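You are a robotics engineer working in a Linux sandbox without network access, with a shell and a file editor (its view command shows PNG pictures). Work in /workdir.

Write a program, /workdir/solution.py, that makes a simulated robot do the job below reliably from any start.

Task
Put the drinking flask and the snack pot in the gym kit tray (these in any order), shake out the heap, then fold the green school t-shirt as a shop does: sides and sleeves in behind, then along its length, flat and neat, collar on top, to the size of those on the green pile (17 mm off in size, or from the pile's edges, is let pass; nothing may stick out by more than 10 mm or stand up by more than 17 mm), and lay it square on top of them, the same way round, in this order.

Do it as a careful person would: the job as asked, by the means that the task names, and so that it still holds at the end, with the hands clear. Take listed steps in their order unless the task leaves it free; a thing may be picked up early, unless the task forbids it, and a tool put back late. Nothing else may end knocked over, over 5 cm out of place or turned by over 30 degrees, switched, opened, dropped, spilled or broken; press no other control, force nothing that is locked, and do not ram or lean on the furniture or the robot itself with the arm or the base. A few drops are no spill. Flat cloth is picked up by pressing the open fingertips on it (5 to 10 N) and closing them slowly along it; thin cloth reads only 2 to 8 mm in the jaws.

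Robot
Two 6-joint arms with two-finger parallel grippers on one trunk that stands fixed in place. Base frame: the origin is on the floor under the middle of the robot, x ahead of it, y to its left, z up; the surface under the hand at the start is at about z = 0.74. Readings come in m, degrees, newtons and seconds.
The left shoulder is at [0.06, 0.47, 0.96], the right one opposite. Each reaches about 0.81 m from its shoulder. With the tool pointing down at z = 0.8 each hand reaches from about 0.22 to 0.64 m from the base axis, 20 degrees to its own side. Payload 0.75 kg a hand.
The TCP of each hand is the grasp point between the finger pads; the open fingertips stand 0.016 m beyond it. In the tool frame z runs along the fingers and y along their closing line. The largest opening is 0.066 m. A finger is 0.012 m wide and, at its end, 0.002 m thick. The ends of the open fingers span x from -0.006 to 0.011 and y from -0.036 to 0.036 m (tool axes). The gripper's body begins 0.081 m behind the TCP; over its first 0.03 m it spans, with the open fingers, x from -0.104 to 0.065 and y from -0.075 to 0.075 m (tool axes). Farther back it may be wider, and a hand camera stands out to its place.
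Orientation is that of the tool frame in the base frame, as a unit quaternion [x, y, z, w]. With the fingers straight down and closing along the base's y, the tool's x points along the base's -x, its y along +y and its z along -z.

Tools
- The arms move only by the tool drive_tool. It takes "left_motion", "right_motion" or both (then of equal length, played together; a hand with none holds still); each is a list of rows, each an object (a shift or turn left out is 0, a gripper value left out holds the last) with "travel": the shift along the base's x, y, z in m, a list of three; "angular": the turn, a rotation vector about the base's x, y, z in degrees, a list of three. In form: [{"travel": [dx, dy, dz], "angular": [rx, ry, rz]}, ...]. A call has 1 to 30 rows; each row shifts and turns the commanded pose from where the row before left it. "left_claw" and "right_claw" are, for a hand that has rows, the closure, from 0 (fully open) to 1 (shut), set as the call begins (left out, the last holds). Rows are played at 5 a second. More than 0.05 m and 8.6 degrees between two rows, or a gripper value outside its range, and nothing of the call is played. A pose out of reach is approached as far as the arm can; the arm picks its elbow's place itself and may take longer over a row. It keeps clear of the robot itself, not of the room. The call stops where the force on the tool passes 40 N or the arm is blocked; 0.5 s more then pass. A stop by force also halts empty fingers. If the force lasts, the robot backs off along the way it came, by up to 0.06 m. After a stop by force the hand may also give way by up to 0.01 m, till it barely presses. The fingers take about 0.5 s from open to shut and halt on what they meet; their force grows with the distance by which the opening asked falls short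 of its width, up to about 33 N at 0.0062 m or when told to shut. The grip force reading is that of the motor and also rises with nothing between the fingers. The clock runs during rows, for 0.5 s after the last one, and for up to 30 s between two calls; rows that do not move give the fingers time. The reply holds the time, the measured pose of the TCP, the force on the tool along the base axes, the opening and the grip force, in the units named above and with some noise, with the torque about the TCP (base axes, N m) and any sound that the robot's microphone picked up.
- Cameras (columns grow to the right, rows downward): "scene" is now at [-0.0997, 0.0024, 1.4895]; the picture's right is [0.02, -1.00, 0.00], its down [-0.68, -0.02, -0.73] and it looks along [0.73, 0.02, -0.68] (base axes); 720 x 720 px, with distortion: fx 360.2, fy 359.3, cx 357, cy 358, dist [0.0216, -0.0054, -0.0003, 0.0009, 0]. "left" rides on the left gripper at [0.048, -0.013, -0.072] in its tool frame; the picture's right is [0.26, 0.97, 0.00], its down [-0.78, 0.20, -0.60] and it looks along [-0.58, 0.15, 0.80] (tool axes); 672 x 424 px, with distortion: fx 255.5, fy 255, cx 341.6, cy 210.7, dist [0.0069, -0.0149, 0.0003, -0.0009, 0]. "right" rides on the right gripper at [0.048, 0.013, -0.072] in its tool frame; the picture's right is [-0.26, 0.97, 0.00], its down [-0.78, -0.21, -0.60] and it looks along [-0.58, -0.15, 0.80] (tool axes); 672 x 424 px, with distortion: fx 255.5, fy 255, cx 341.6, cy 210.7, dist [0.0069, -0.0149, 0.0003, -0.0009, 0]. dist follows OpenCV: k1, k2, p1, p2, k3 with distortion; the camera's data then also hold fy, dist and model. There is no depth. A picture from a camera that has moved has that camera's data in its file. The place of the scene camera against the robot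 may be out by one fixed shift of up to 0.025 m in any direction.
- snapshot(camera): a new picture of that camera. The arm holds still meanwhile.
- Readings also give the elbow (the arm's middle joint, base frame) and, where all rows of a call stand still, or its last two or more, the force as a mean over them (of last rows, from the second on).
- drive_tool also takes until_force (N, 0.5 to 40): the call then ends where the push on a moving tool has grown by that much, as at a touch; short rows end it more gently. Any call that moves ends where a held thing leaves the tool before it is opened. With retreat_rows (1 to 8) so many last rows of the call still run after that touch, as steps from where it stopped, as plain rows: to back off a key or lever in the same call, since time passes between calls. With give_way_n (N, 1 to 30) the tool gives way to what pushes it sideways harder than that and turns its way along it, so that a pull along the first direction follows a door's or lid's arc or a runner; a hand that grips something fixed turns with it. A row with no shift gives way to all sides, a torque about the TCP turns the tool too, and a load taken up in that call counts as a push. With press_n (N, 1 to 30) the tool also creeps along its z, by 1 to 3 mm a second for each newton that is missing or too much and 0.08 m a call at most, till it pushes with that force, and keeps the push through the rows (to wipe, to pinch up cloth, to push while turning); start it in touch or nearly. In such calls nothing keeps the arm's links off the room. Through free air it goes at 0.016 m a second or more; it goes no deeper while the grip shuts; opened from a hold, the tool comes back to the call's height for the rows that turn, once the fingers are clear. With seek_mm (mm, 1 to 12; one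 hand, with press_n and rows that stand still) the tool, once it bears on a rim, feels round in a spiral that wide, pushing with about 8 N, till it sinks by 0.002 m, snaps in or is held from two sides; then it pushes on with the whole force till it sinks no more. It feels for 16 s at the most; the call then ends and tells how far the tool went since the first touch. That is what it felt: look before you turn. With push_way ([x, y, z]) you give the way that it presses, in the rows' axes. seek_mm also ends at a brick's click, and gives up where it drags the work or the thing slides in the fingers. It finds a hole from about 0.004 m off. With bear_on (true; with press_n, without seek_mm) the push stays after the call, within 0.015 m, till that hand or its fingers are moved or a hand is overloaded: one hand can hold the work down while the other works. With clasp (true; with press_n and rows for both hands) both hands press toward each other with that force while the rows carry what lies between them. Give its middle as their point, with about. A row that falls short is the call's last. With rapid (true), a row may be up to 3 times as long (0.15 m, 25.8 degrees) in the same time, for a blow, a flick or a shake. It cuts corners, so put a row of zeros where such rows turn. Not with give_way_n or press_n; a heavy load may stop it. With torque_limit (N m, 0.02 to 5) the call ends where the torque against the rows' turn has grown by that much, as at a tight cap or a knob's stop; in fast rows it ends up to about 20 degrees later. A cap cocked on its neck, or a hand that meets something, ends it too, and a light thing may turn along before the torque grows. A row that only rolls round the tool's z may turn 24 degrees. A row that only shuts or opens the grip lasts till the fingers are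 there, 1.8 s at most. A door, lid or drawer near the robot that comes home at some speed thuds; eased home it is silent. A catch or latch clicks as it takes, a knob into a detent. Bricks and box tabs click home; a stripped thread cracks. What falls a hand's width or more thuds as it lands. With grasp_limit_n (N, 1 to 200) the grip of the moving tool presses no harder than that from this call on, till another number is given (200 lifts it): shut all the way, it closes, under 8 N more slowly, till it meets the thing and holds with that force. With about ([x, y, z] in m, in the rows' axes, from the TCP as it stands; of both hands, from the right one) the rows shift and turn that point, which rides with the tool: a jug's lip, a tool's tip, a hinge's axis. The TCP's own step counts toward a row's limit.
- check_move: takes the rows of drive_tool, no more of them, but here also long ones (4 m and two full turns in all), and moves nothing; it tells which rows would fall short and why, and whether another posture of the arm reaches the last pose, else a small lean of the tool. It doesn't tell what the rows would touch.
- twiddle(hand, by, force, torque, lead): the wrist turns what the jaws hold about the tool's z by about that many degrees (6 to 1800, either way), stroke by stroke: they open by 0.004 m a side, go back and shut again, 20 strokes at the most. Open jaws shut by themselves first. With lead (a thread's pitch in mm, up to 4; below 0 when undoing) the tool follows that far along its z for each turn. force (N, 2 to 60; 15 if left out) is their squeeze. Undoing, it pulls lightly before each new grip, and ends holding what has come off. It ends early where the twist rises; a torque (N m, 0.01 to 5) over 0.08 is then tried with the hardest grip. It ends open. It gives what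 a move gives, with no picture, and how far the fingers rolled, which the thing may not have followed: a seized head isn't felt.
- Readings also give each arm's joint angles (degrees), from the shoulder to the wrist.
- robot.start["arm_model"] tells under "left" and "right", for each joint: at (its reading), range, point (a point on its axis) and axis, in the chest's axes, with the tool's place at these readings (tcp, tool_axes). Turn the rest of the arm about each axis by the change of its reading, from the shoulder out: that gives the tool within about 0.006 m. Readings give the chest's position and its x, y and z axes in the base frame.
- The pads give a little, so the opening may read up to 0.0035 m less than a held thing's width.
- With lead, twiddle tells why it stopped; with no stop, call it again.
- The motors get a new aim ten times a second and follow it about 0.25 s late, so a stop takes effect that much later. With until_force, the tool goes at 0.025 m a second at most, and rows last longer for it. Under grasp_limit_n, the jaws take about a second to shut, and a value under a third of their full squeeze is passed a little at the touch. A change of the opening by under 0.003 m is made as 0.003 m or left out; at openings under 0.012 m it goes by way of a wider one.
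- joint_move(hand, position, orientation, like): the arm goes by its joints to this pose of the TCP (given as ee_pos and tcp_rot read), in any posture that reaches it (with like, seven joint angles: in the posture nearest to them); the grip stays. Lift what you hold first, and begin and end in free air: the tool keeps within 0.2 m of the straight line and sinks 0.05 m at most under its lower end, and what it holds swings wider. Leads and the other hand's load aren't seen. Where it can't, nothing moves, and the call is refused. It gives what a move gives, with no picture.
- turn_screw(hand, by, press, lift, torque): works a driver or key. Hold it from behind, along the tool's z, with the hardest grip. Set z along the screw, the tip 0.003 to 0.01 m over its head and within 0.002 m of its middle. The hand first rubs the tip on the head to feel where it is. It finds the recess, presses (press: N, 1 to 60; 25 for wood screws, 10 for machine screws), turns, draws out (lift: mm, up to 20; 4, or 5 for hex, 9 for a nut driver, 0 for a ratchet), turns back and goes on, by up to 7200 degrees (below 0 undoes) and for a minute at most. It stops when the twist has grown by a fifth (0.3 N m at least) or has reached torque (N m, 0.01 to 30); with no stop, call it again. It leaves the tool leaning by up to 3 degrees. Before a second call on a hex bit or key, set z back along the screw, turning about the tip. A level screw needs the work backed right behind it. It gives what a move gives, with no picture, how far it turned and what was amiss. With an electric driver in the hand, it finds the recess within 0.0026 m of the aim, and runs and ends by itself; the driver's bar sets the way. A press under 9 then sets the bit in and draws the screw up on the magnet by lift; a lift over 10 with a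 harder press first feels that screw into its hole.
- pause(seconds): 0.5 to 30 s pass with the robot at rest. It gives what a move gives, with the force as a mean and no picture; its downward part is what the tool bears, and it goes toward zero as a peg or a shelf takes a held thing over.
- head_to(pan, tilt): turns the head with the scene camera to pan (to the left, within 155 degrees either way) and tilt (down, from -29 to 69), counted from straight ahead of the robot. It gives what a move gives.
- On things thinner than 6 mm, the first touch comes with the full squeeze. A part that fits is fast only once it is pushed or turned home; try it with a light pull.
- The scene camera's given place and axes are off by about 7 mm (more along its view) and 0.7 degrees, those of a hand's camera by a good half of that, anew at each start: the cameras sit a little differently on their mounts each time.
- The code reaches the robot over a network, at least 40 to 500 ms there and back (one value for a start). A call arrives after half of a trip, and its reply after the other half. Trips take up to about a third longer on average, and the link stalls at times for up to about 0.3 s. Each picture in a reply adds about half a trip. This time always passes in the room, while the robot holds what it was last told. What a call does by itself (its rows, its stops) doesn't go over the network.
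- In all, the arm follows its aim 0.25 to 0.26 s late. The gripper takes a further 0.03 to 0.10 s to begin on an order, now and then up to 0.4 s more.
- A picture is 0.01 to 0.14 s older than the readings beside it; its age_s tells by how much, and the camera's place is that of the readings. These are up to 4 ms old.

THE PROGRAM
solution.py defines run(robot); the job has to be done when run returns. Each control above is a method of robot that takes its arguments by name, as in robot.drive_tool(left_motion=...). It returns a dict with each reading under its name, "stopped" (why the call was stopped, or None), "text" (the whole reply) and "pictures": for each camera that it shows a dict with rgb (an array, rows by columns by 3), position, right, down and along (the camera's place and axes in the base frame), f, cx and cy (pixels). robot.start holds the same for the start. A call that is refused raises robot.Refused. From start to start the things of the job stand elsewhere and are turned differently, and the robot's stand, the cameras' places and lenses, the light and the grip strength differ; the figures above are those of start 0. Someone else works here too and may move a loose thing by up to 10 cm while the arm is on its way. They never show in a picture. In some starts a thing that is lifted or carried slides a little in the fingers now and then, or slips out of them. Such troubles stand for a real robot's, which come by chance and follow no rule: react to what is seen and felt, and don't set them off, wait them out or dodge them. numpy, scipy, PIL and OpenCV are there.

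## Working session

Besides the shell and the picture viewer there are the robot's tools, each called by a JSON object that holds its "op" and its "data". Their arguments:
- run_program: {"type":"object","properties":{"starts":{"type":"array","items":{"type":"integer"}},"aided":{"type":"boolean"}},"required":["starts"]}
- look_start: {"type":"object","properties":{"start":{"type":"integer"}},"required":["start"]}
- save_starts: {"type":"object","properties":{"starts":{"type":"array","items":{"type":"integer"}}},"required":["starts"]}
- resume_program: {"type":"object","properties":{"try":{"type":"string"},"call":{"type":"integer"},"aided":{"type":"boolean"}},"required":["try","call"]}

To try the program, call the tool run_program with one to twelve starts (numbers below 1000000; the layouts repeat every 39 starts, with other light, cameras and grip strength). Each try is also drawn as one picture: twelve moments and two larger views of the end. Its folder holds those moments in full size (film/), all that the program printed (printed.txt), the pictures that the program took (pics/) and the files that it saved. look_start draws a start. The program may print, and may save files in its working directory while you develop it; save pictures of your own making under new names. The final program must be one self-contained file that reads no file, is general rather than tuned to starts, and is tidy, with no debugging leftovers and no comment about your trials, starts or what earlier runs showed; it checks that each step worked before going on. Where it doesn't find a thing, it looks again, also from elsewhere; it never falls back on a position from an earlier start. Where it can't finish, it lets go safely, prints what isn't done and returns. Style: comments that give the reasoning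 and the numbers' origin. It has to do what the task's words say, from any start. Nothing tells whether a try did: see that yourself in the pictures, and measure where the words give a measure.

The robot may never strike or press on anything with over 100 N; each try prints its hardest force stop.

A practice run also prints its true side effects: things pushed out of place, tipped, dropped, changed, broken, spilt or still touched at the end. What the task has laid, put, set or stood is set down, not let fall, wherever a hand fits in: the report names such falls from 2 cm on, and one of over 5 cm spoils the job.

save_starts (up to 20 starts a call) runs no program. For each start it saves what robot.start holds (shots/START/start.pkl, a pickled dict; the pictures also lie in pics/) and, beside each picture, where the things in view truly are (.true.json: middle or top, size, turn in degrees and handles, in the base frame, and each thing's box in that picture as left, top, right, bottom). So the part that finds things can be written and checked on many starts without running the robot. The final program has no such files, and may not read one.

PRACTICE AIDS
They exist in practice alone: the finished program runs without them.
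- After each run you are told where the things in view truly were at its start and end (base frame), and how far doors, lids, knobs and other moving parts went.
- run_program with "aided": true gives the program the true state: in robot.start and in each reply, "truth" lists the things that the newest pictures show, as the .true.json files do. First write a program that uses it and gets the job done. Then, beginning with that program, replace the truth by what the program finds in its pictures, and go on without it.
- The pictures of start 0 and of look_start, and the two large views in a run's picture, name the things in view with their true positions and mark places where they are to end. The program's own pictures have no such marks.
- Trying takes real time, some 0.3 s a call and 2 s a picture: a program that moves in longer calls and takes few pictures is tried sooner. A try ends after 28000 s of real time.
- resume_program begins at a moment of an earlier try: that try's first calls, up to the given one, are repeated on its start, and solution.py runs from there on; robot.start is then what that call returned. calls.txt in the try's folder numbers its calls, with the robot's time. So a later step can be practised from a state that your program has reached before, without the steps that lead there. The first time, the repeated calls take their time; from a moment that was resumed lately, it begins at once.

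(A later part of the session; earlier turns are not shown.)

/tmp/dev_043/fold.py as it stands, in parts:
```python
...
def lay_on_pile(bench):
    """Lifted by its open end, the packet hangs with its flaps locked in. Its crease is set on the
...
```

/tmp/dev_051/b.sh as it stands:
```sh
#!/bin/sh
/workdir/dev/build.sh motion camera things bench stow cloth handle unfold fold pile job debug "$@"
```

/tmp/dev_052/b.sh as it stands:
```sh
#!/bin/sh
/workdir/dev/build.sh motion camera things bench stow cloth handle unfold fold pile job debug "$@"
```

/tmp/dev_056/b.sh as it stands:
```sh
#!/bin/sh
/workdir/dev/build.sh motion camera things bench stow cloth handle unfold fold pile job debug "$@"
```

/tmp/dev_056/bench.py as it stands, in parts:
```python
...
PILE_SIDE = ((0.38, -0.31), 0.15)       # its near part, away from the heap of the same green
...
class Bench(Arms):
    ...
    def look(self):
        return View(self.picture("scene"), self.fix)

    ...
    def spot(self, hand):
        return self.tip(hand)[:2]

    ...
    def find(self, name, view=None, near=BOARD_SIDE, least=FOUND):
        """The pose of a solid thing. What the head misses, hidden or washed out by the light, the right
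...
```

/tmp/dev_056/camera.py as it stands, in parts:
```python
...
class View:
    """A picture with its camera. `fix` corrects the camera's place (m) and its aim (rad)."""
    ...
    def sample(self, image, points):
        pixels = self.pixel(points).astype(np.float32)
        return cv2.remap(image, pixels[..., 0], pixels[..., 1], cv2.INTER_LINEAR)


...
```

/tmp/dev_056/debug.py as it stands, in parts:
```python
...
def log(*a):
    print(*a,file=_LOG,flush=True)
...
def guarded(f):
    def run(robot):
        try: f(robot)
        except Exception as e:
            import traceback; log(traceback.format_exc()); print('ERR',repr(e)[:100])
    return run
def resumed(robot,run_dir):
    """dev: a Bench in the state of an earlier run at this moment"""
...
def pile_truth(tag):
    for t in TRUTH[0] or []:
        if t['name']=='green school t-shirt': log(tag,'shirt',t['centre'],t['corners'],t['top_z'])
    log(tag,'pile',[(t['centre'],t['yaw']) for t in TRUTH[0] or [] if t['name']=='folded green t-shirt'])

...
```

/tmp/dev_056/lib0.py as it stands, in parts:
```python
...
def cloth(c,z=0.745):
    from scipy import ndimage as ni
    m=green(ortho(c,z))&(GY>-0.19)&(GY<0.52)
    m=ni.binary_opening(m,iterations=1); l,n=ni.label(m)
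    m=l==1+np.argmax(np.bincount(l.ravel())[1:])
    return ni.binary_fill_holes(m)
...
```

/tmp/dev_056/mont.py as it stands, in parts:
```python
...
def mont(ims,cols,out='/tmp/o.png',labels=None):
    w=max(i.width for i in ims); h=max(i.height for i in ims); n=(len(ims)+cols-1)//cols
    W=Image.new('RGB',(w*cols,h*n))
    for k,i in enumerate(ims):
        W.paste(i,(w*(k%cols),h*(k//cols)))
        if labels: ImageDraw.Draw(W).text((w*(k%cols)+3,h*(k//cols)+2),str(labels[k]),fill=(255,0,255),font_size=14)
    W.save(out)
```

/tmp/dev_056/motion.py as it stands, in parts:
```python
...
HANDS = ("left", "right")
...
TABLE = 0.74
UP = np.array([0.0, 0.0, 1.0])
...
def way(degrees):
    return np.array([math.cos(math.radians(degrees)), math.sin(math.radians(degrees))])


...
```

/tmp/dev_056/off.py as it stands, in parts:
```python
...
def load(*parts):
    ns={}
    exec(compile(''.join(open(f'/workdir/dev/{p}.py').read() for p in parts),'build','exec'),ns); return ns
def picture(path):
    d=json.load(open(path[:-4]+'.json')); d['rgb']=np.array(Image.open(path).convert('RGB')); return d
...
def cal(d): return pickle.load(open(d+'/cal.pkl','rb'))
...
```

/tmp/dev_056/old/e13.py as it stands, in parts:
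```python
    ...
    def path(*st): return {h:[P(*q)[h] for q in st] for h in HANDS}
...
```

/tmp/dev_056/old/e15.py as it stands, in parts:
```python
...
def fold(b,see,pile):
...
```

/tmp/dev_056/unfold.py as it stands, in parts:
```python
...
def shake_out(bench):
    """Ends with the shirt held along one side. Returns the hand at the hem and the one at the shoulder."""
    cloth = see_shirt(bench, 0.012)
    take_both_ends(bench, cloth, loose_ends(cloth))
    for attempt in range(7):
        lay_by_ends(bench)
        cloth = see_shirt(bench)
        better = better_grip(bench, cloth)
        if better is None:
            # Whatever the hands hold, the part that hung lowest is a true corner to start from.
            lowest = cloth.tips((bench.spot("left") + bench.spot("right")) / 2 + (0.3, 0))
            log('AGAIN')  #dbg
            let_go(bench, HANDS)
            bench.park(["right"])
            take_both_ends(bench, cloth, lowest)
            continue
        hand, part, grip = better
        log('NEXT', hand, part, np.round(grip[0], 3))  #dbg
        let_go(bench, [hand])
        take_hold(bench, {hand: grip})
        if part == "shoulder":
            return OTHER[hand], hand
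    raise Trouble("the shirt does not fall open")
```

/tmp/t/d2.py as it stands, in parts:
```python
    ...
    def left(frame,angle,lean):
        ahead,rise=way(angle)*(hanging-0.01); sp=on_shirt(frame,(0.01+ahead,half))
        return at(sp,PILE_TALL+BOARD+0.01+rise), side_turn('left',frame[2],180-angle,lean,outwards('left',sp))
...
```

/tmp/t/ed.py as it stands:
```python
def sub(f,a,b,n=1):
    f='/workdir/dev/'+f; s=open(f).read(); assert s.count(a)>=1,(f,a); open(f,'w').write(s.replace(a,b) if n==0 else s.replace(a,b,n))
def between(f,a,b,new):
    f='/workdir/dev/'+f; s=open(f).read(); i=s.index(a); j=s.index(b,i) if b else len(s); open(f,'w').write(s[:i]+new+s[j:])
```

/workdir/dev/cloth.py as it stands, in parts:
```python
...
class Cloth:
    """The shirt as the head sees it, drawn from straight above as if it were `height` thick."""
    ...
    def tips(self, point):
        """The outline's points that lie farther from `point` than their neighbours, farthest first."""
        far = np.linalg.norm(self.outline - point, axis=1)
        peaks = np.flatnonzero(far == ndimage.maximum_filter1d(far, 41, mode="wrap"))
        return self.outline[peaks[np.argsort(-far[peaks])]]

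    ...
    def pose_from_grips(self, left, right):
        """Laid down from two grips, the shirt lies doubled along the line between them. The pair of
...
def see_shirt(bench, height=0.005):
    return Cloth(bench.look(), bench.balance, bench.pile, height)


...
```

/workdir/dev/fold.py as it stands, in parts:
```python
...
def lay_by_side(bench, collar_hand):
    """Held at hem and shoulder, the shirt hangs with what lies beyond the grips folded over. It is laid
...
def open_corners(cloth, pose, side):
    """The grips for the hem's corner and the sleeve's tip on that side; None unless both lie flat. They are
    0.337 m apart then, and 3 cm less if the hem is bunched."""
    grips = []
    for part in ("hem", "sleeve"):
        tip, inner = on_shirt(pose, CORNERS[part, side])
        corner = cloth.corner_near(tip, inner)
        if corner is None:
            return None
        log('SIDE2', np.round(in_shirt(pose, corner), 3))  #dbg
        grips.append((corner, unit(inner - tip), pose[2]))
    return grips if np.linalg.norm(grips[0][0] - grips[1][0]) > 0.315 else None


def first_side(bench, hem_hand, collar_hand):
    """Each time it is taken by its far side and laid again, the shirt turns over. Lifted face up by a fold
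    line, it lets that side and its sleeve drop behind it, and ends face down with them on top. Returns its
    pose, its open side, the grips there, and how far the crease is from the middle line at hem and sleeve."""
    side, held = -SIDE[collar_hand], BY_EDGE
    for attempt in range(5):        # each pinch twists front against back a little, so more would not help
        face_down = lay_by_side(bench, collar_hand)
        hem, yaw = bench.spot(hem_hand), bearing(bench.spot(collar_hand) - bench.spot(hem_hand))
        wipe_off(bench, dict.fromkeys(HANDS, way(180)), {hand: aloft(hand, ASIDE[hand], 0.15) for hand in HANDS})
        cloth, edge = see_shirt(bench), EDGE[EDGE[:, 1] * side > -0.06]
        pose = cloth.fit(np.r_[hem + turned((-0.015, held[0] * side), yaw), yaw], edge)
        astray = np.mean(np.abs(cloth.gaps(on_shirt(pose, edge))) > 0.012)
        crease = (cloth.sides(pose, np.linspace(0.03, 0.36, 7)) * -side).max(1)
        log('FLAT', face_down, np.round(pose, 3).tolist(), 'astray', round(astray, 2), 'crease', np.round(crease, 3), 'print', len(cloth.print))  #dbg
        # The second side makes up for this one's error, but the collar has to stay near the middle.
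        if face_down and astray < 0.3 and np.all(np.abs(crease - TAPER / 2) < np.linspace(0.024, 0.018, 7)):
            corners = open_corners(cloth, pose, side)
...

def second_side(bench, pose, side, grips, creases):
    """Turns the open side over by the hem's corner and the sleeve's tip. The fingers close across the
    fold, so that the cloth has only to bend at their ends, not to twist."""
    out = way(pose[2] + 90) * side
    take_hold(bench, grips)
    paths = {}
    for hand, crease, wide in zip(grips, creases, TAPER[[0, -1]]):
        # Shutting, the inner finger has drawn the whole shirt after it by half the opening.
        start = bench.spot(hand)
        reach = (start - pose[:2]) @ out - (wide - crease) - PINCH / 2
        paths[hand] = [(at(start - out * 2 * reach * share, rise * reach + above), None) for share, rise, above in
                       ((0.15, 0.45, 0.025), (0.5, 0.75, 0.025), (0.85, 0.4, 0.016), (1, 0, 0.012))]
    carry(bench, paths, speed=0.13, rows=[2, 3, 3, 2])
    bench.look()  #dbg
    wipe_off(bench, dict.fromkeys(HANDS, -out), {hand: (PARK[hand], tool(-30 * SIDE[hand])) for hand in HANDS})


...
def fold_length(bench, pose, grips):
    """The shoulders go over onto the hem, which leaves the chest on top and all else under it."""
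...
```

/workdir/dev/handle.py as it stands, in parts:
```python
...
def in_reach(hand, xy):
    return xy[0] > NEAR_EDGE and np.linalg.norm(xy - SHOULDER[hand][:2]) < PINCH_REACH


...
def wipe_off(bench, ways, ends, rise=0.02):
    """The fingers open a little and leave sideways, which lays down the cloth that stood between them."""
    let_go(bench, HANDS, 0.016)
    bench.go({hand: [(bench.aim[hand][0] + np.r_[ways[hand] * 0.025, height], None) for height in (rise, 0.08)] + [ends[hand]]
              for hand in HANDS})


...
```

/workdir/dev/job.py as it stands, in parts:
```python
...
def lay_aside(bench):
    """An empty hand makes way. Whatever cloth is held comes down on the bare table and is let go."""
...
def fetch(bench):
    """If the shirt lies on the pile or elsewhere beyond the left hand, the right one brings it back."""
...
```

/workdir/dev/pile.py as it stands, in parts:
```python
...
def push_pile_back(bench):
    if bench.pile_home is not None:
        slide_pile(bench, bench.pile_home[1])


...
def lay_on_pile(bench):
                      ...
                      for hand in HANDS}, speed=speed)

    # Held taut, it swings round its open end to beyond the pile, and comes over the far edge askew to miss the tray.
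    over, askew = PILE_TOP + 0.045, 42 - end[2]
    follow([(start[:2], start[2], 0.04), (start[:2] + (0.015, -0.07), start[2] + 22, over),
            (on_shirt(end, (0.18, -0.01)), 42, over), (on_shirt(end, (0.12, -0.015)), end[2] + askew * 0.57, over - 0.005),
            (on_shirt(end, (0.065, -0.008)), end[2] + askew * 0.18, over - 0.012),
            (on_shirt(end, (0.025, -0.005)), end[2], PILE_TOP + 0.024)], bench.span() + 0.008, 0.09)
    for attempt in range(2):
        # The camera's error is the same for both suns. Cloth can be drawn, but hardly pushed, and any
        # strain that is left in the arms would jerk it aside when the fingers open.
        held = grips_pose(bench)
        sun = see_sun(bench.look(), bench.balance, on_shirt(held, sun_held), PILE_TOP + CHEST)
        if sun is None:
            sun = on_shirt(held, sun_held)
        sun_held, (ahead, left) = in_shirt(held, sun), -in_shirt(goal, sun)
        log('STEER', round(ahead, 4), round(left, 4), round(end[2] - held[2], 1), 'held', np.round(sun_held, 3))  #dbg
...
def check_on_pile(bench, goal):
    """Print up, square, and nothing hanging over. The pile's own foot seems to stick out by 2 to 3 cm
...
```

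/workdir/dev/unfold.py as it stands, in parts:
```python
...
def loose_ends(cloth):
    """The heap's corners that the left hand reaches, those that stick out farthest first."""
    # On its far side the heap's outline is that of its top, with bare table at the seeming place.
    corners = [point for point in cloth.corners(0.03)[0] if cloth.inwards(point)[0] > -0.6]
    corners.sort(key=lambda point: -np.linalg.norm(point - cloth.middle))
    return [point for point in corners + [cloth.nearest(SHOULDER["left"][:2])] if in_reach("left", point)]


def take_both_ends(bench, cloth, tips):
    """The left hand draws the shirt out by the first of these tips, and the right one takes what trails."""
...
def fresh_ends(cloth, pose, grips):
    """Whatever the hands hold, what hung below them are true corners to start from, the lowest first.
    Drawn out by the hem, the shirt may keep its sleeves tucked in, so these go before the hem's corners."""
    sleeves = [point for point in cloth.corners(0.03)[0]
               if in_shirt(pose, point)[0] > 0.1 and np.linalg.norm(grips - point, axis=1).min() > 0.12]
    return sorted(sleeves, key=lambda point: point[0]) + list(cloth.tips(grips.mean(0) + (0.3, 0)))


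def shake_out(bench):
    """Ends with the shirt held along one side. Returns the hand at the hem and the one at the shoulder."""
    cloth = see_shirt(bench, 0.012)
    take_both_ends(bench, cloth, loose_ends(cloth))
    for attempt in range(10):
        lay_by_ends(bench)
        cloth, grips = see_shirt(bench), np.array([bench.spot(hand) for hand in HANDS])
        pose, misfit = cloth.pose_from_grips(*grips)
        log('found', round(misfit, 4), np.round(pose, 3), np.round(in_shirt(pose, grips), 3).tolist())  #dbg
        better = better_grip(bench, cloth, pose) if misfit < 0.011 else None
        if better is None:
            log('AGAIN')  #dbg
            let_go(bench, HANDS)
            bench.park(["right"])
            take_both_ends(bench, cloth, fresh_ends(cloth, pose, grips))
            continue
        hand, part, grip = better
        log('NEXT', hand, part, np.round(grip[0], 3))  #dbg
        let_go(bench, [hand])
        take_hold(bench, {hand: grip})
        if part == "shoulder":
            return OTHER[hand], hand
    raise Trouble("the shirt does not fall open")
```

```bash
cd /tmp/t; python3 dry7.py | grep '^ok\|^TRB\|^ERR' | cut -c1-150; cat > chk.py <<'E'
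import numpy; numpy.set_printoptions(suppress=True,linewidth=200)
import sys,re,glob,os; sys.path.insert(0,'/workdir/dev')
from off import *
ns=load('motion','camera','things','bench','stow','cloth','handle','unfold','fold'); ns['log']=lambda *a:0
globals().update({k:ns[k] for k in ns if not k.startswith('__')})
ims=[];Ls=[]
for d in sorted(sum((glob.glob('/workdir/runs/'+r+'_*') for r in '051,052,056'.split(',')),[])):
    if not os.path.exists(d+'/pile.pkl'): continue
    c=cal(d); last=None; pile=pickle.load(open(d+'/pile.pkl','rb')); P={p['file']:p for p in pickle.load(open(d+'/pics.pkl','rb'))}
    L=open(d+'/log.txt').read().split('\n')
    for i,line in enumerate(L):
        m=re.match(r'  pic (\d+_scene.png)',line)
        if m: last=m.group(1)
        if line.startswith('FLAT True') and L[i+1].startswith('SIDE2'):
            pose=np.array(eval(re.search(r'\[[^\]]*\]',line).group(0))); a=[np.array([float(x) for x in l.split('[')[1].split(']')[0].split()]) for l in L[i+1:i+3] if l.startswith('SIDE2')]
            nxt=[l for l in L[i:] if l.startswith(('TROUBLE','CHECK'))][:1]
            if len(a)==2: print(d[-11:],'dist %.3f'%np.linalg.norm(a[0]-a[1]),a[0],line.split('astray')[1][:5],nxt and nxt[0][:50])
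        if line.startswith('AGAIN'):
            v=View(picture(f'{d}/pics/{last}'),c[0]); cl=Cloth(v,c[2],pile,0.005); r=P[last]['reply']
            grips=np.array([(np.array(r[h+'_ee_pos'])+c[1][h]+Rotation.from_quat(r[h+'_tcp_rot']).apply(UP)*0.016)[:2] for h in HANDS])
            pose,mis=cl.pose_from_grips(*grips); e=[p for p in fresh_ends(cl,pose,grips) if in_reach('left',p)]
            g=np.stack(np.meshgrid(np.arange(0.76,0.2,-0.002),np.arange(0.46,-0.22,-0.002),indexing='ij'),-1)
            im=v.sample(v.rgb,np.dstack([g,np.full(g.shape[:2],TABLE+0.005)])).copy()
            for k,(x,y) in enumerate(e[:3]): cv2.circle(im,(int((0.46-y)/0.002),int((0.76-x)/0.002)),7-2*k,[(255,0,0),(255,255,0),(0,0,255)][k],2)
            ims.append(Image.fromarray(im)); Ls.append(d[-11:]+' %.4f'%mis)
mont(ims,6,'/tmp/p.png',Ls)
E
python3 chk.py
```

```text
ok  (1, (0.675, 0.035, 180)) t=38 0s
ok  (1, (0.655, 0.02, 186)) t=36 0s
TRB (1, (0.69, 0.058, 174)) the right hand cannot reach [ 0.671 -0.023  0.765] ['<lambda>', 'strip', 'fold_length', 'follow', 'carry']
TRB (1, (0.69, 0.058, 187)) the right hand cannot reach [ 0.688 -0.015  0.765] ['<lambda>', 'strip', 'fold_length', 'follow', 'carry']
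ok  (1, (0.66, 0.002, 173)) t=36 0s
TRB (1, (0.69, 0.09, 190)) the right hand cannot reach [0.667 0.006 0.79 ] ['<lambda>', 'strip', 'fold_length', 'follow', 'carry']
ok  (1, (0.6, -0.06, 165)) t=48 0s
ok  (-1, (0.675, 0.035, 180)) t=37 0s
ok  (-1, (0.655, 0.02, 186)) t=35 0s
TRB (-1, (0.69, 0.058, 174)) the right hand cannot reach [ 0.671 -0.023  0.765] ['<lambda>', 'strip', 'fold_length', 'follow', 'carry']
TRB (-1, (0.69, 0.058, 187)) the right hand cannot reach [ 0.688 -0.015  0.765] ['<lambda>', 'strip', 'fold_length', 'follow', 'carry']
ok  (-1, (0.66, 0.002, 173)) t=35 0s
TRB (-1, (0.69, 0.09, 190)) the right hand cannot reach [0.667 0.006 0.79 ] ['<lambda>', 'strip', 'fold_length', 'follow', 'carry']
ok  (-1, (0.6, -0.06, 165)) t=47 0s
ok  (0.38, -0.31, 0, 0) met -0.212 left 0.000  t=61 0s
ok  (0.38, -0.31, 0, 0, 'short') met -0.229 left 0.017  t=61 0s
ok  (0.392, -0.332, 6, 8) met -0.214 left -0.001  t=62 0s
ok  (0.392, -0.332, 6, 8, 'short') met -0.221 left 0.016  t=73 1s
ok  (0.392, -0.332, -5, -8) met -0.210 left 0.001  t=62 1s
ok  (0.392, -0.332, -5, -8, 'short') met -0.227 left 0.009  t=75 1s
ok  (0.367, -0.295, 6, 8) met -0.214 left -0.001  t=60 1s
ok  (0.367, -0.295, 6, 8, 'short') met -0.221 left 0.016  t=72 1s
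ok  (0.367, -0.332, -5, -8) met -0.210 left 0.001  t=62 1s
ok  (0.367, -0.332, -5, -8, 'short') met -0.227 left 0.009  t=75 1s
ok  (0.367, -0.295, -5, 0) met -0.212 left -0.000  t=60 1s
ok  (0.367, -0.295, -5, 0, 'short') met -0.229 left 0.017  t=60 1s
ok  (0.4, -0.4, 0, 0) met -0.212 left 0.000  t=64 1s
ok  (0.4, -0.4, 0, 0, 'short') met -0.229 left 0.017  t=63 1s
TRB (0.45, -0.3, 0, 0) no smooth way for the wrist ['<lambda>', 'endgame', 'lay_on_pile', 'follow', 'carry']
TRB (0.45, -0.3, 0, 0, 'short') the left hand cannot reach [ 0.493 -0.183  0.833] ['<lambda>', 'endgame', 'lay_on_pile', 'follow', 'carry']
ok  (0.34, -0.25, 10, 0) met -0.212 left 0.000  t=60 1s
ok  (0.34, -0.25, 10, 0, 'short') met -0.229 left 0.017  t=59 1s
ok  (0.42, 0.06, -9) met -0.212 left 0.000  t=61 1s
ok  (0.42, 0.01, 9) met -0.212 left 0.000  t=60 1s
ok  (0.47, 0.06, 9) met -0.212 left 0.000  t=62 1s
ok  (0.47, 0.01, -9) met -0.212 left 0.000  t=61 1s
051_start16 dist 0.330 [-0.008 -0.147]  0.06 CHECK print 1121 [-0.003  0.006] 2.6 beyond [-0.01
051_start23 dist 0.330 [-0.006 -0.154]  0.02 TROUBLE the print on the chest does not show
051_start24 dist 0.342 [-0.012 -0.151]  0.11 CHECK print 1296 [0.003 0.001] -0.9 beyond [-0.024
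051_start25 dist 0.336 [-0.01  -0.146]  0.24 TROUBLE a move was stopped: stopped in row 12 (rig
051_start26 dist 0.342 [-0.012 -0.153]  0.11 TROUBLE the right hand cannot reach [ 0.695 -0.068
051_start26 dist 0.333 [-0.012  0.149]  0.22 TROUBLE the pile does not slide
051_start27 dist 0.339 [-0.011 -0.153]  0.14 CHECK print 1230 [ 0.001 -0.002] -1.2 beyond [-0.0
051_start28 dist 0.335 [-0.008 -0.146]  0.15 CHECK print 1373 [0.003 0.004] 7.1 beyond [-0.014 
051_start29 dist 0.336 [-0.006 -0.151]  0.14 CHECK print 1293 [0.004 0.003] 0.0 beyond [-0.034 
051_start40 dist 0.344 [-0.013 -0.15 ]  0.16 TROUBLE the print on the chest does not show
/051_start7 dist 0.334 [-0.005  0.147]  0.0  TROUBLE the right hand cannot reach [ 0.681 -0.046
/051_start7 dist 0.323 [0.001 0.152]  0.02 CHECK print 1387 [0.002 0.005] 3.9 beyond [-0.022 
/051_start9 dist 0.333 [-0.002  0.146]  0.16 TROUBLE the right hand cannot reach [ 0.667 -0.029
052_start31 dist 0.338 [-0.009 -0.153]  0.07 CHECK print 1370 [0.001 0.002] 0.7 beyond [-0.019 
052_start36 dist 0.318 [ 0.014 -0.14 ]  0.13 CHECK print 1402 [0.    0.001] 9.0 beyond [-0.014 
052_start38 dist 0.341 [-0.011 -0.15 ]  0.2  CHECK print 1177 [0.002 0.006] 1.6 beyond [-0.022 
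052_start41 dist 0.341 [-0.01  -0.148]  0.06 CHECK print 1237 [-0.002  0.006] -1.7 beyond [-0.0
052_start45 dist 0.345 [-0.014 -0.142]  0.14 CHECK print 1345 [0.003 0.002] -1.6 beyond [-0.013
052_start47 dist 0.325 [-0.002  0.149]  0.03 CHECK print 1250 [ 0.004 -0.004] 5.8 beyond [-0.01
052_start48 dist 0.326 [-0.003  0.15 ]  0.04 CHECK print 1153 [0.001 0.001] -2.7 beyond [-0.025
052_start58 dist 0.331 [-0.009 -0.15 ]  0.15 TROUBLE the length is not folded neatly
052_start64 dist 0.332 [-0.005 -0.145]  0.1  TROUBLE the length is not folded neatly
056_start24 dist 0.294 [ 0.034 -0.144]  0.27 TROUBLE the sides are not folded in neatly
056_start30 dist 0.325 [ 0.002 -0.151]  0.04 CHECK print 1355 [0.003 0.007] -3.2 beyond [-0.016
056_start32 dist 0.338 [-0.01   0.149]  0.21 CHECK print 1390 [0.001 0.001] 1.1 beyond [-0.022 
056_start34 dist 0.331 [-0.003 -0.146]  0.01 CHECK print 1249 [0.003 0.001] -3.2 beyond [-0.023
056_start36 dist 0.287 [ 0.033 -0.165]  0.29 TROUBLE the sides are not folded in neatly
056_start47 dist 0.341 [-0.012  0.137]  0.11 CHECK print 1312 [0.    0.005] 2.9 beyond [-0.022 
056_start49 dist 0.334 [-0.007 -0.151]  0.12 CHECK print 1346 [ 0.001 -0.   ] 6.4 beyond [-0.01
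056_start50 dist 0.330 [-0.006  0.141]  0.07 CHECK print 1350 [ 0.003 -0.002] 3.1 beyond [-0.01
056_start52 dist 0.326 [-0.009  0.146]  0.05 CHECK print 1294 [0.008 0.002] -5.4 beyond [-0.009
056_start54 dist 0.335 [-0.009  0.15 ]  0.16 CHECK print 1214 [-0.009 -0.014] -10.9 beyond [-0.
056_start64 dist 0.332 [-0.004 -0.146]  0.05 CHECK print 2064 [-0.     0.005] -83.7 beyond [-0.
```

View /tmp/p.png

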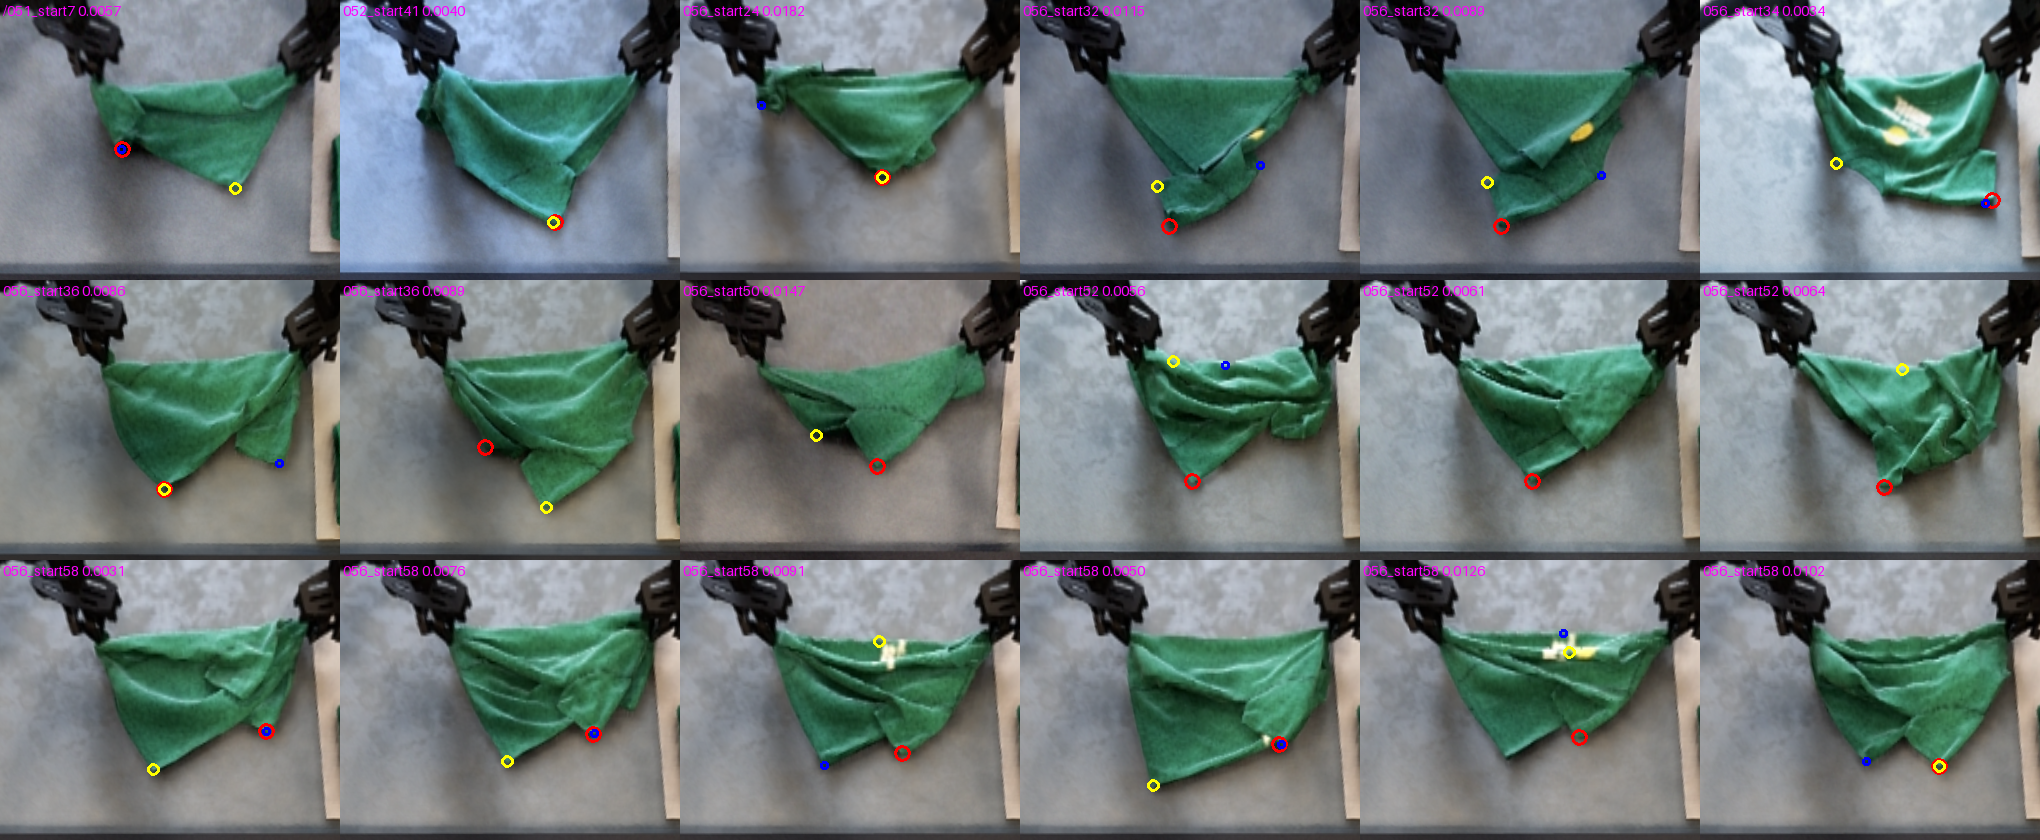

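```bash
cd /workdir/dev; cp /tmp/dev_056/unfold.py unfold.py; python3 - <<'E'
exec(open('/tmp/t/ed.py').read())
sub('unfold.py','def shake_out(bench):','''def fresh_ends(cloth, left, right):
    """Whatever the hands hold, what hung below them are true corners to start from. Drawn out by the hem,
    the shirt may keep its sleeves tucked in time after time, so those far from the last start go first."""
    corners = [point for point in cloth.corners(0.03)[0] if point[0] < min(left[0], right[0]) - 0.12]
    corners.sort(key=lambda point: -np.linalg.norm(point - left - (0.15, 0)))
    return corners + list(cloth.tips((left + right) / 2 + (0.3, 0)))


def shake_out(bench):''')
between('unfold.py','            # Whatever the hands hold, the part that hung lowest','            log(\'AGAIN\')','''            ends = fresh_ends(cloth, bench.spot("left"), bench.spot("right"))
''')
sub('unfold.py','take_both_ends(bench, cloth, lowest)','take_both_ends(bench, cloth, ends)')
sub('unfold.py','for attempt in range(7):','for attempt in range(10):')
sub('fold.py','> 0.315 else None','> 0.31 else None')
sub('fold.py','and 3 cm less if','and 4 cm less if')
E
./b.sh m1; cd /tmp/t; sed -i 's/pose,mis=cl.pose_from_grips(\*grips); e=\[p for p in fresh_ends(cl,pose,grips)/mis=0; e=[p for p in fresh_ends(cl,*grips)/' chk.py; python3 chk.py >/dev/null; cat /workdir/runs/052_start64/calls.txt | sed -n '125,133p' | cut -c1-150
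```

```text
125 216.2 s snapshot
126 219.8 s drive_tool
127 221.2 s drive_tool
128 222.9 s drive_tool
129 225.0 s drive_tool
130 226.2 s drive_tool
131 228.0 s drive_tool
132 228.3 s snapshot
133 232.3 s drive_tool
```

View /tmp/p.png

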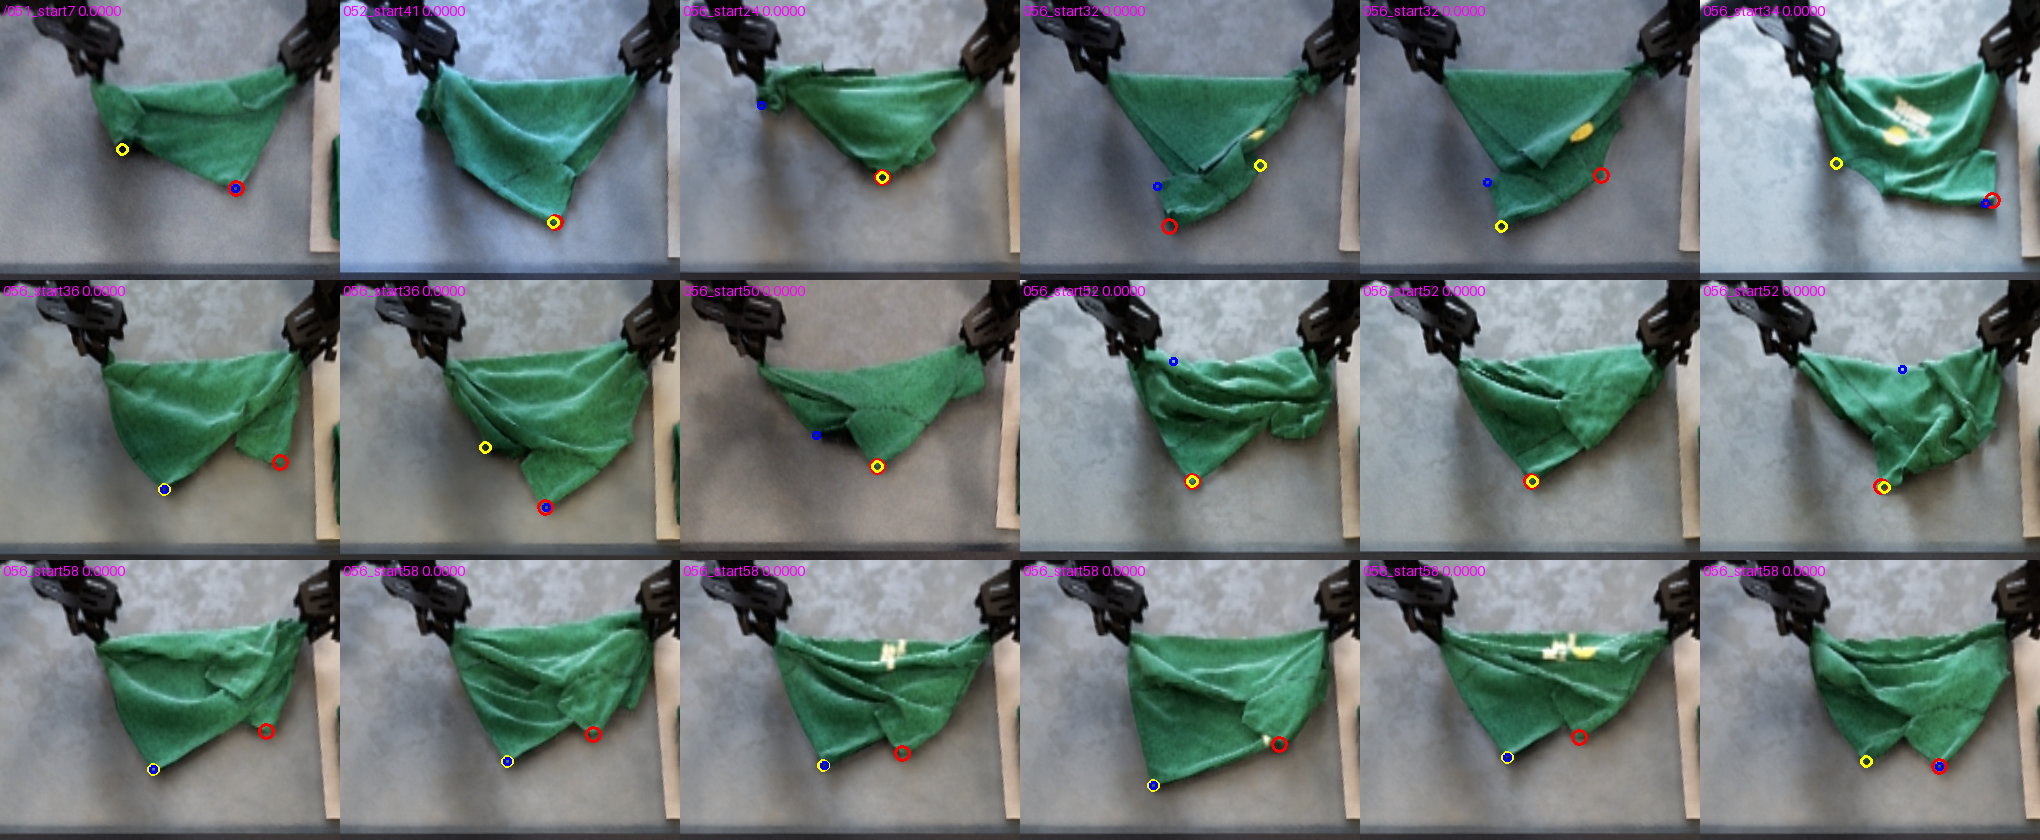

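```bash
cd /workdir/runs; sed -n '90,112p' 056_start36/log.txt | cut -c1-110; sed -n '100,106p' 056_start24/log.txt | cut -c1-110; grep -n '' 056_start36/calls.txt | sed -n '78,100p' | tr '\n' ';'; echo;  grep -n '' 056_start24/calls.txt | sed -n '70,95p' | tr '\n' ';'
```

```text
[ 827|115.0] grip         L [0.277 0.258 0.752] e=[-3  3  1] l=1 F=[ 2 -3  0] w=16.3 R [ 0.278 -0.094  0.752] 
[ 846|118.2] wipe_off     L [0.325 0.362 0.888] e=[-5  2 -2] l=17 F=[ 6 -3  0] w=16.3 R [ 0.327 -0.321  0.89 ]
  pic 082_scene.png [[0.574, -0.099, 0.753], [0.28, -0.121, 0.759], [0.354, 0.206, 0.741], [0.647, 0.237, 0.75
FLAT True [0.437, -0.109, 96.496] astray 0.07 crease [0.167 0.164 0.159 0.154 0.145 0.142 0.137] print 0
  edge -0.003
  edge 0.005
[ 853|121.7] press_on     R [ 0.564 -0.086  0.765] e=[-6 -5 -5] l=24 F=[-17 -10   4] w=39.8 L [0.527 0.276 0.7
[ 859|122.8] press_on     R [ 0.569 -0.081  0.748] e=[-7 -4 -5] l=25 F=[-15  -9   4] w=39.8 L [0.524 0.274 0.7
[ 879|124.6] press        R [ 0.572 -0.078  0.742] e=[ -4  -2 -10] l=25 F=[-10  -7   8] w=40.0 L [0.527 0.273 
[ 907|126.5] grip         R [ 0.573 -0.074  0.743] e=[-3  3  5] l=26 F=[7 5 8] w=2.8 L [0.529 0.272 0.742] e=[
[ 953|129.7] lift         L [0.42  0.265 1.189] e=[  0   1 -11] l=50 F=[ 3 -1 -3] w=3.9 R [ 0.422 -0.091  1.18
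[ 969|131.2] shake        L [0.417 0.265 1.2  ] e=[-3  1  0] l=51 F=[-5  3 -6] w=3.9 R [ 0.419 -0.093  1.198] 
  pic 090_scene.png [[0.417, -0.114, 1.196], [0.406, -0.098, 0.902], [0.424, 0.233, 0.837], [0.462, 0.219, 1.1
  marks 0
SAG 0.01 span 0.359
[1023|135.0] spread       L [0.275 0.264 0.754] e=[-5  4  2] l=1 F=[ 4 -3 -2] w=3.9 R [ 0.279 -0.093  0.754] e
[1036|136.3] grip         L [0.276 0.264 0.754] e=[-4  4  3] l=1 F=[0 0 2] w=15.9 R [ 0.279 -0.093  0.754] e=[
[1056|139.6] wipe_off     L [0.325 0.362 0.889] e=[-5  2 -1] l=17 F=[ 7 -3 -1] w=15.9 R [ 0.327 -0.322  0.889]
  pic 095_scene.png [[0.272, -0.12, 0.76], [0.555, -0.113, 0.742], [0.624, 0.223, 0.742], [0.379, 0.225, 0.75]
FLAT False [0.393, -0.106, 91.607] astray 0.12 crease [0.136 0.132 0.129 0.123 0.12  0.118 0.117] print 1108
  edge -0.011
  edge -0.011
[1064|143.5] press_on     R [ 0.467 -0.102  0.773] e=[-3 -4  3] l=1 F=[2 2 4] w=39.8 L [0.478 0.287 0.772] e=[
[1207|126.3] spread       L [0.279 0.246 0.756] e=[-1  1  4] l=1 F=[ 2 -1  3] w=3.1 R [ 0.279 -0.09   0.755] e
[1228|128.0] grip         L [0.278 0.247 0.754] e=[-2  2  4] l=1 F=[-1  0  4] w=16.1 R [ 0.278 -0.091  0.753] 
[1241|131.1] wipe_off     L [0.326 0.361 0.891] e=[-4  1  1] l=17 F=[ 8 -3 -1] w=16.1 R [ 0.327 -0.32   0.887]
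  pic 094_scene.png [[0.259, -0.085, 0.746], [0.523, -0.109, 0.742], [0.648, 0.209, 0.745], [0.36, 0.206, 0.74
FLAT False [0.405, -0.117, 90.855] astray 0.05 crease [0.149 0.131 0.13  0.129 0.128 0.133 0.132] print 1394
  edge -0.005
  edge -0.007
78:78 136.3 s drive_tool;79:79 139.6 s drive_tool;80:80 139.9 s snapshot;81:81 143.5 s drive_tool;82:82 144.8 s drive_tool;83:83 146.5 s drive_tool;84:84 148.5 s drive_tool;85:85 151.4 s drive_tool;86:86 152.9 s drive_tool;87:87 153.1 s snapshot;88:88 156.6 s drive_tool;89:89 157.9 s drive_tool;90:90 161.1 s drive_tool;91:91 161.4 s snapshot;92:92 165.1 s drive_tool;93:93 166.2 s drive_tool;94:94 168.0 s drive_tool;95:95 169.9 s drive_tool;96:96 173.7 s drive_tool;97:97 173.9 s snapshot;98:98 175.3 s drive_tool;99:99 178.5 s drive_tool;100:100 178.7 s snapshot;
70:70 116.6 s drive_tool;71:71 118.4 s drive_tool;72:72 121.4 s drive_tool;73:73 122.8 s drive_tool;74:74 123.0 s snapshot;75:75 126.3 s drive_tool;76:76 128.0 s drive_tool;77:77 131.1 s drive_tool;78:78 131.2 s snapshot;79:79 135.1 s drive_tool;80:80 136.4 s drive_tool;81:81 138.5 s drive_tool;82:82 140.4 s drive_tool;83:83 143.3 s drive_tool;84:84 144.7 s drive_tool;85:85 144.8 s snapshot;86:86 146.4 s drive_tool;87:87 146.5 s snapshot;88:88 150.0 s drive_tool;89:89 151.3 s drive_tool;90:90 154.3 s drive_tool;91:91 154.4 s snapshot;92:92 158.5 s drive_tool;93:93 159.5 s drive_tool;94:94 161.2 s drive_tool;95:95 163.0 s drive_tool;
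```

```bash
cd /workdir/dev; cat > e2.py <<'E'

def run(robot):
    if robot.start['clock']>200:
        b=resumed(robot,'052_start64')
        global take_hold
        real=take_hold; take_hold=lambda *a,**k:None
        pose=np.array([0.65,0.022,176.391]); d=way(86.4)*0.088
        fold_length(b,pose,{'left':(d,),'right':(-d,)}); take_hold=real
        try: check_on_pile(b,lay_on_pile(b))
        except Trouble as t: log('TROUBLE',t)
        lay_aside(b); fetch(b); b.look(); b.pile=b.find("pile", near=PILE_SIDE); push_pile_back(b); b.look(); pile_truth('END')
        log(loose_ends(see_shirt(b,0.012)))
    else:
        b=resumed(robot,'056_start36')
        src=open('/workdir/dev/fold.py').read(); src=src[src.index('def first_side'):src.index('def second_side')]
        src=src.replace('''        face_down = lay_by_side(bench, collar_hand)
''','''        face_down = lay_by_side(bench, collar_hand) if attempt else False
''').replace('        wipe_off(','        if not attempt: hem,yaw=np.array([0.279,-0.093]),90\n        else: wipe_off(').replace('range(5)','range(2)')
        exec(src,globals())
        r=first_side(b,'right','left'); log('OK')
run=guarded(run)
E
./b.sh e2
```

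```text
(no output)
```

{"op": "resume_program", "data": {"try": "052_start64", "call": 129, "aided": true}}

```text
start 64: the program ran to its end; ended at 330 s after 54 calls; force stops 0; side effects: none; picture: runs/057_start64/film.png
truly, at the start (base frame, m): drinking flask middle [0.66, -0.23, 0.797], turned -89.0 degrees; gym tray top [0.62, -0.358, 0.75], turned -89.0 degrees; snack pot middle [0.572, -0.231, 0.762], turned -89.0 degrees; green school t-shirt middle [0.463, 0.159, 0.772], its own corners (two of the hem, then the upper outer ends) [[0.384, 0.155, 0.741], [0.456, 0.163, 0.741], [0.512, 0.061, 0.741], [0.408, 0.236, 0.741]], the middle of its top edge [0.547, 0.137, 0.745], 20% lying open; folded green t-shirt middle [0.381, -0.315, 0.777], turned -88.0 degrees; folded green t-shirt middle [0.391, -0.31, 0.756], turned -90.0 degrees; pile board middle [0.481, -0.308, 0.743], turned -89.0 degrees; gym kit tray middle [0.62, -0.358, 0.761], turned -89.0 degrees
truly, at the end (base frame, m): drinking flask middle [0.651, -0.325, 0.801], turned -89.0 degrees; snack pot middle [0.591, -0.356, 0.782], turned -92.0 degrees; green school t-shirt middle [0.39, 0.073, 0.77], its own corners (two of the hem, then the upper outer ends) [[0.349, 0.053, 0.741], [0.422, 0.105, 0.748], [0.397, 0.097, 0.787], [0.362, 0.118, 0.745]], the middle of its top edge [0.495, 0.081, 0.748], 18% lying open; folded green t-shirt middle [0.382, -0.315, 0.777], turned -98.0 degrees; folded green t-shirt middle [0.388, -0.328, 0.756], turned -98.0 degrees; pile board middle [0.481, -0.308, 0.743], turned -89.0 degrees; gym kit tray middle [0.62, -0.357, 0.761], turned -89.0 degrees
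```

{"op": "resume_program", "data": {"try": "056_start36", "call": 79, "aided": true}}

```text
start 36: the program ran to its end; ended at 171 s after 18 calls; force stops 0; side effects: none; picture: runs/058_start36/film.png
truly, at the start (base frame, m): drinking flask middle [0.647, -0.213, 0.797], turned -88.0 degrees; gym tray top [0.609, -0.341, 0.75], turned -88.0 degrees; snack pot middle [0.559, -0.215, 0.762], turned -88.0 degrees; green school t-shirt middle [0.463, 0.159, 0.772], its own corners (two of the hem, then the upper outer ends) [[0.384, 0.155, 0.741], [0.456, 0.163, 0.741], [0.512, 0.061, 0.741], [0.408, 0.236, 0.741]], the middle of its top edge [0.547, 0.137, 0.745], 20% lying open; folded green t-shirt middle [0.369, -0.301, 0.777], turned -87.0 degrees; folded green t-shirt middle [0.381, -0.295, 0.756], turned -90.0 degrees; pile board middle [0.469, -0.293, 0.743], turned -88.0 degrees; gym kit tray middle [0.609, -0.341, 0.761], turned -88.0 degrees
truly, at the end (base frame, m): drinking flask middle [0.638, -0.313, 0.801], turned -89.0 degrees; gym tray top [0.607, -0.342, 0.75], turned -88.0 degrees; snack pot middle [0.58, -0.361, 0.766], turned -89.0 degrees; green school t-shirt middle [0.376, 0.104, 0.745], its own corners (two of the hem, then the upper outer ends) [[0.474, -0.132, 0.742], [0.343, -0.11, 0.746], [0.412, 0.228, 0.749], [0.586, 0.194, 0.744]], the middle of its top edge [0.357, 0.304, 0.742], 72% lying open; folded green t-shirt middle [0.37, -0.301, 0.777], turned -87.0 degrees; folded green t-shirt middle [0.381, -0.295, 0.756], turned -90.0 degrees; pile board middle [0.469, -0.293, 0.743], turned -88.0 degrees; gym kit tray middle [0.607, -0.342, 0.761], turned -88.0 degrees
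```

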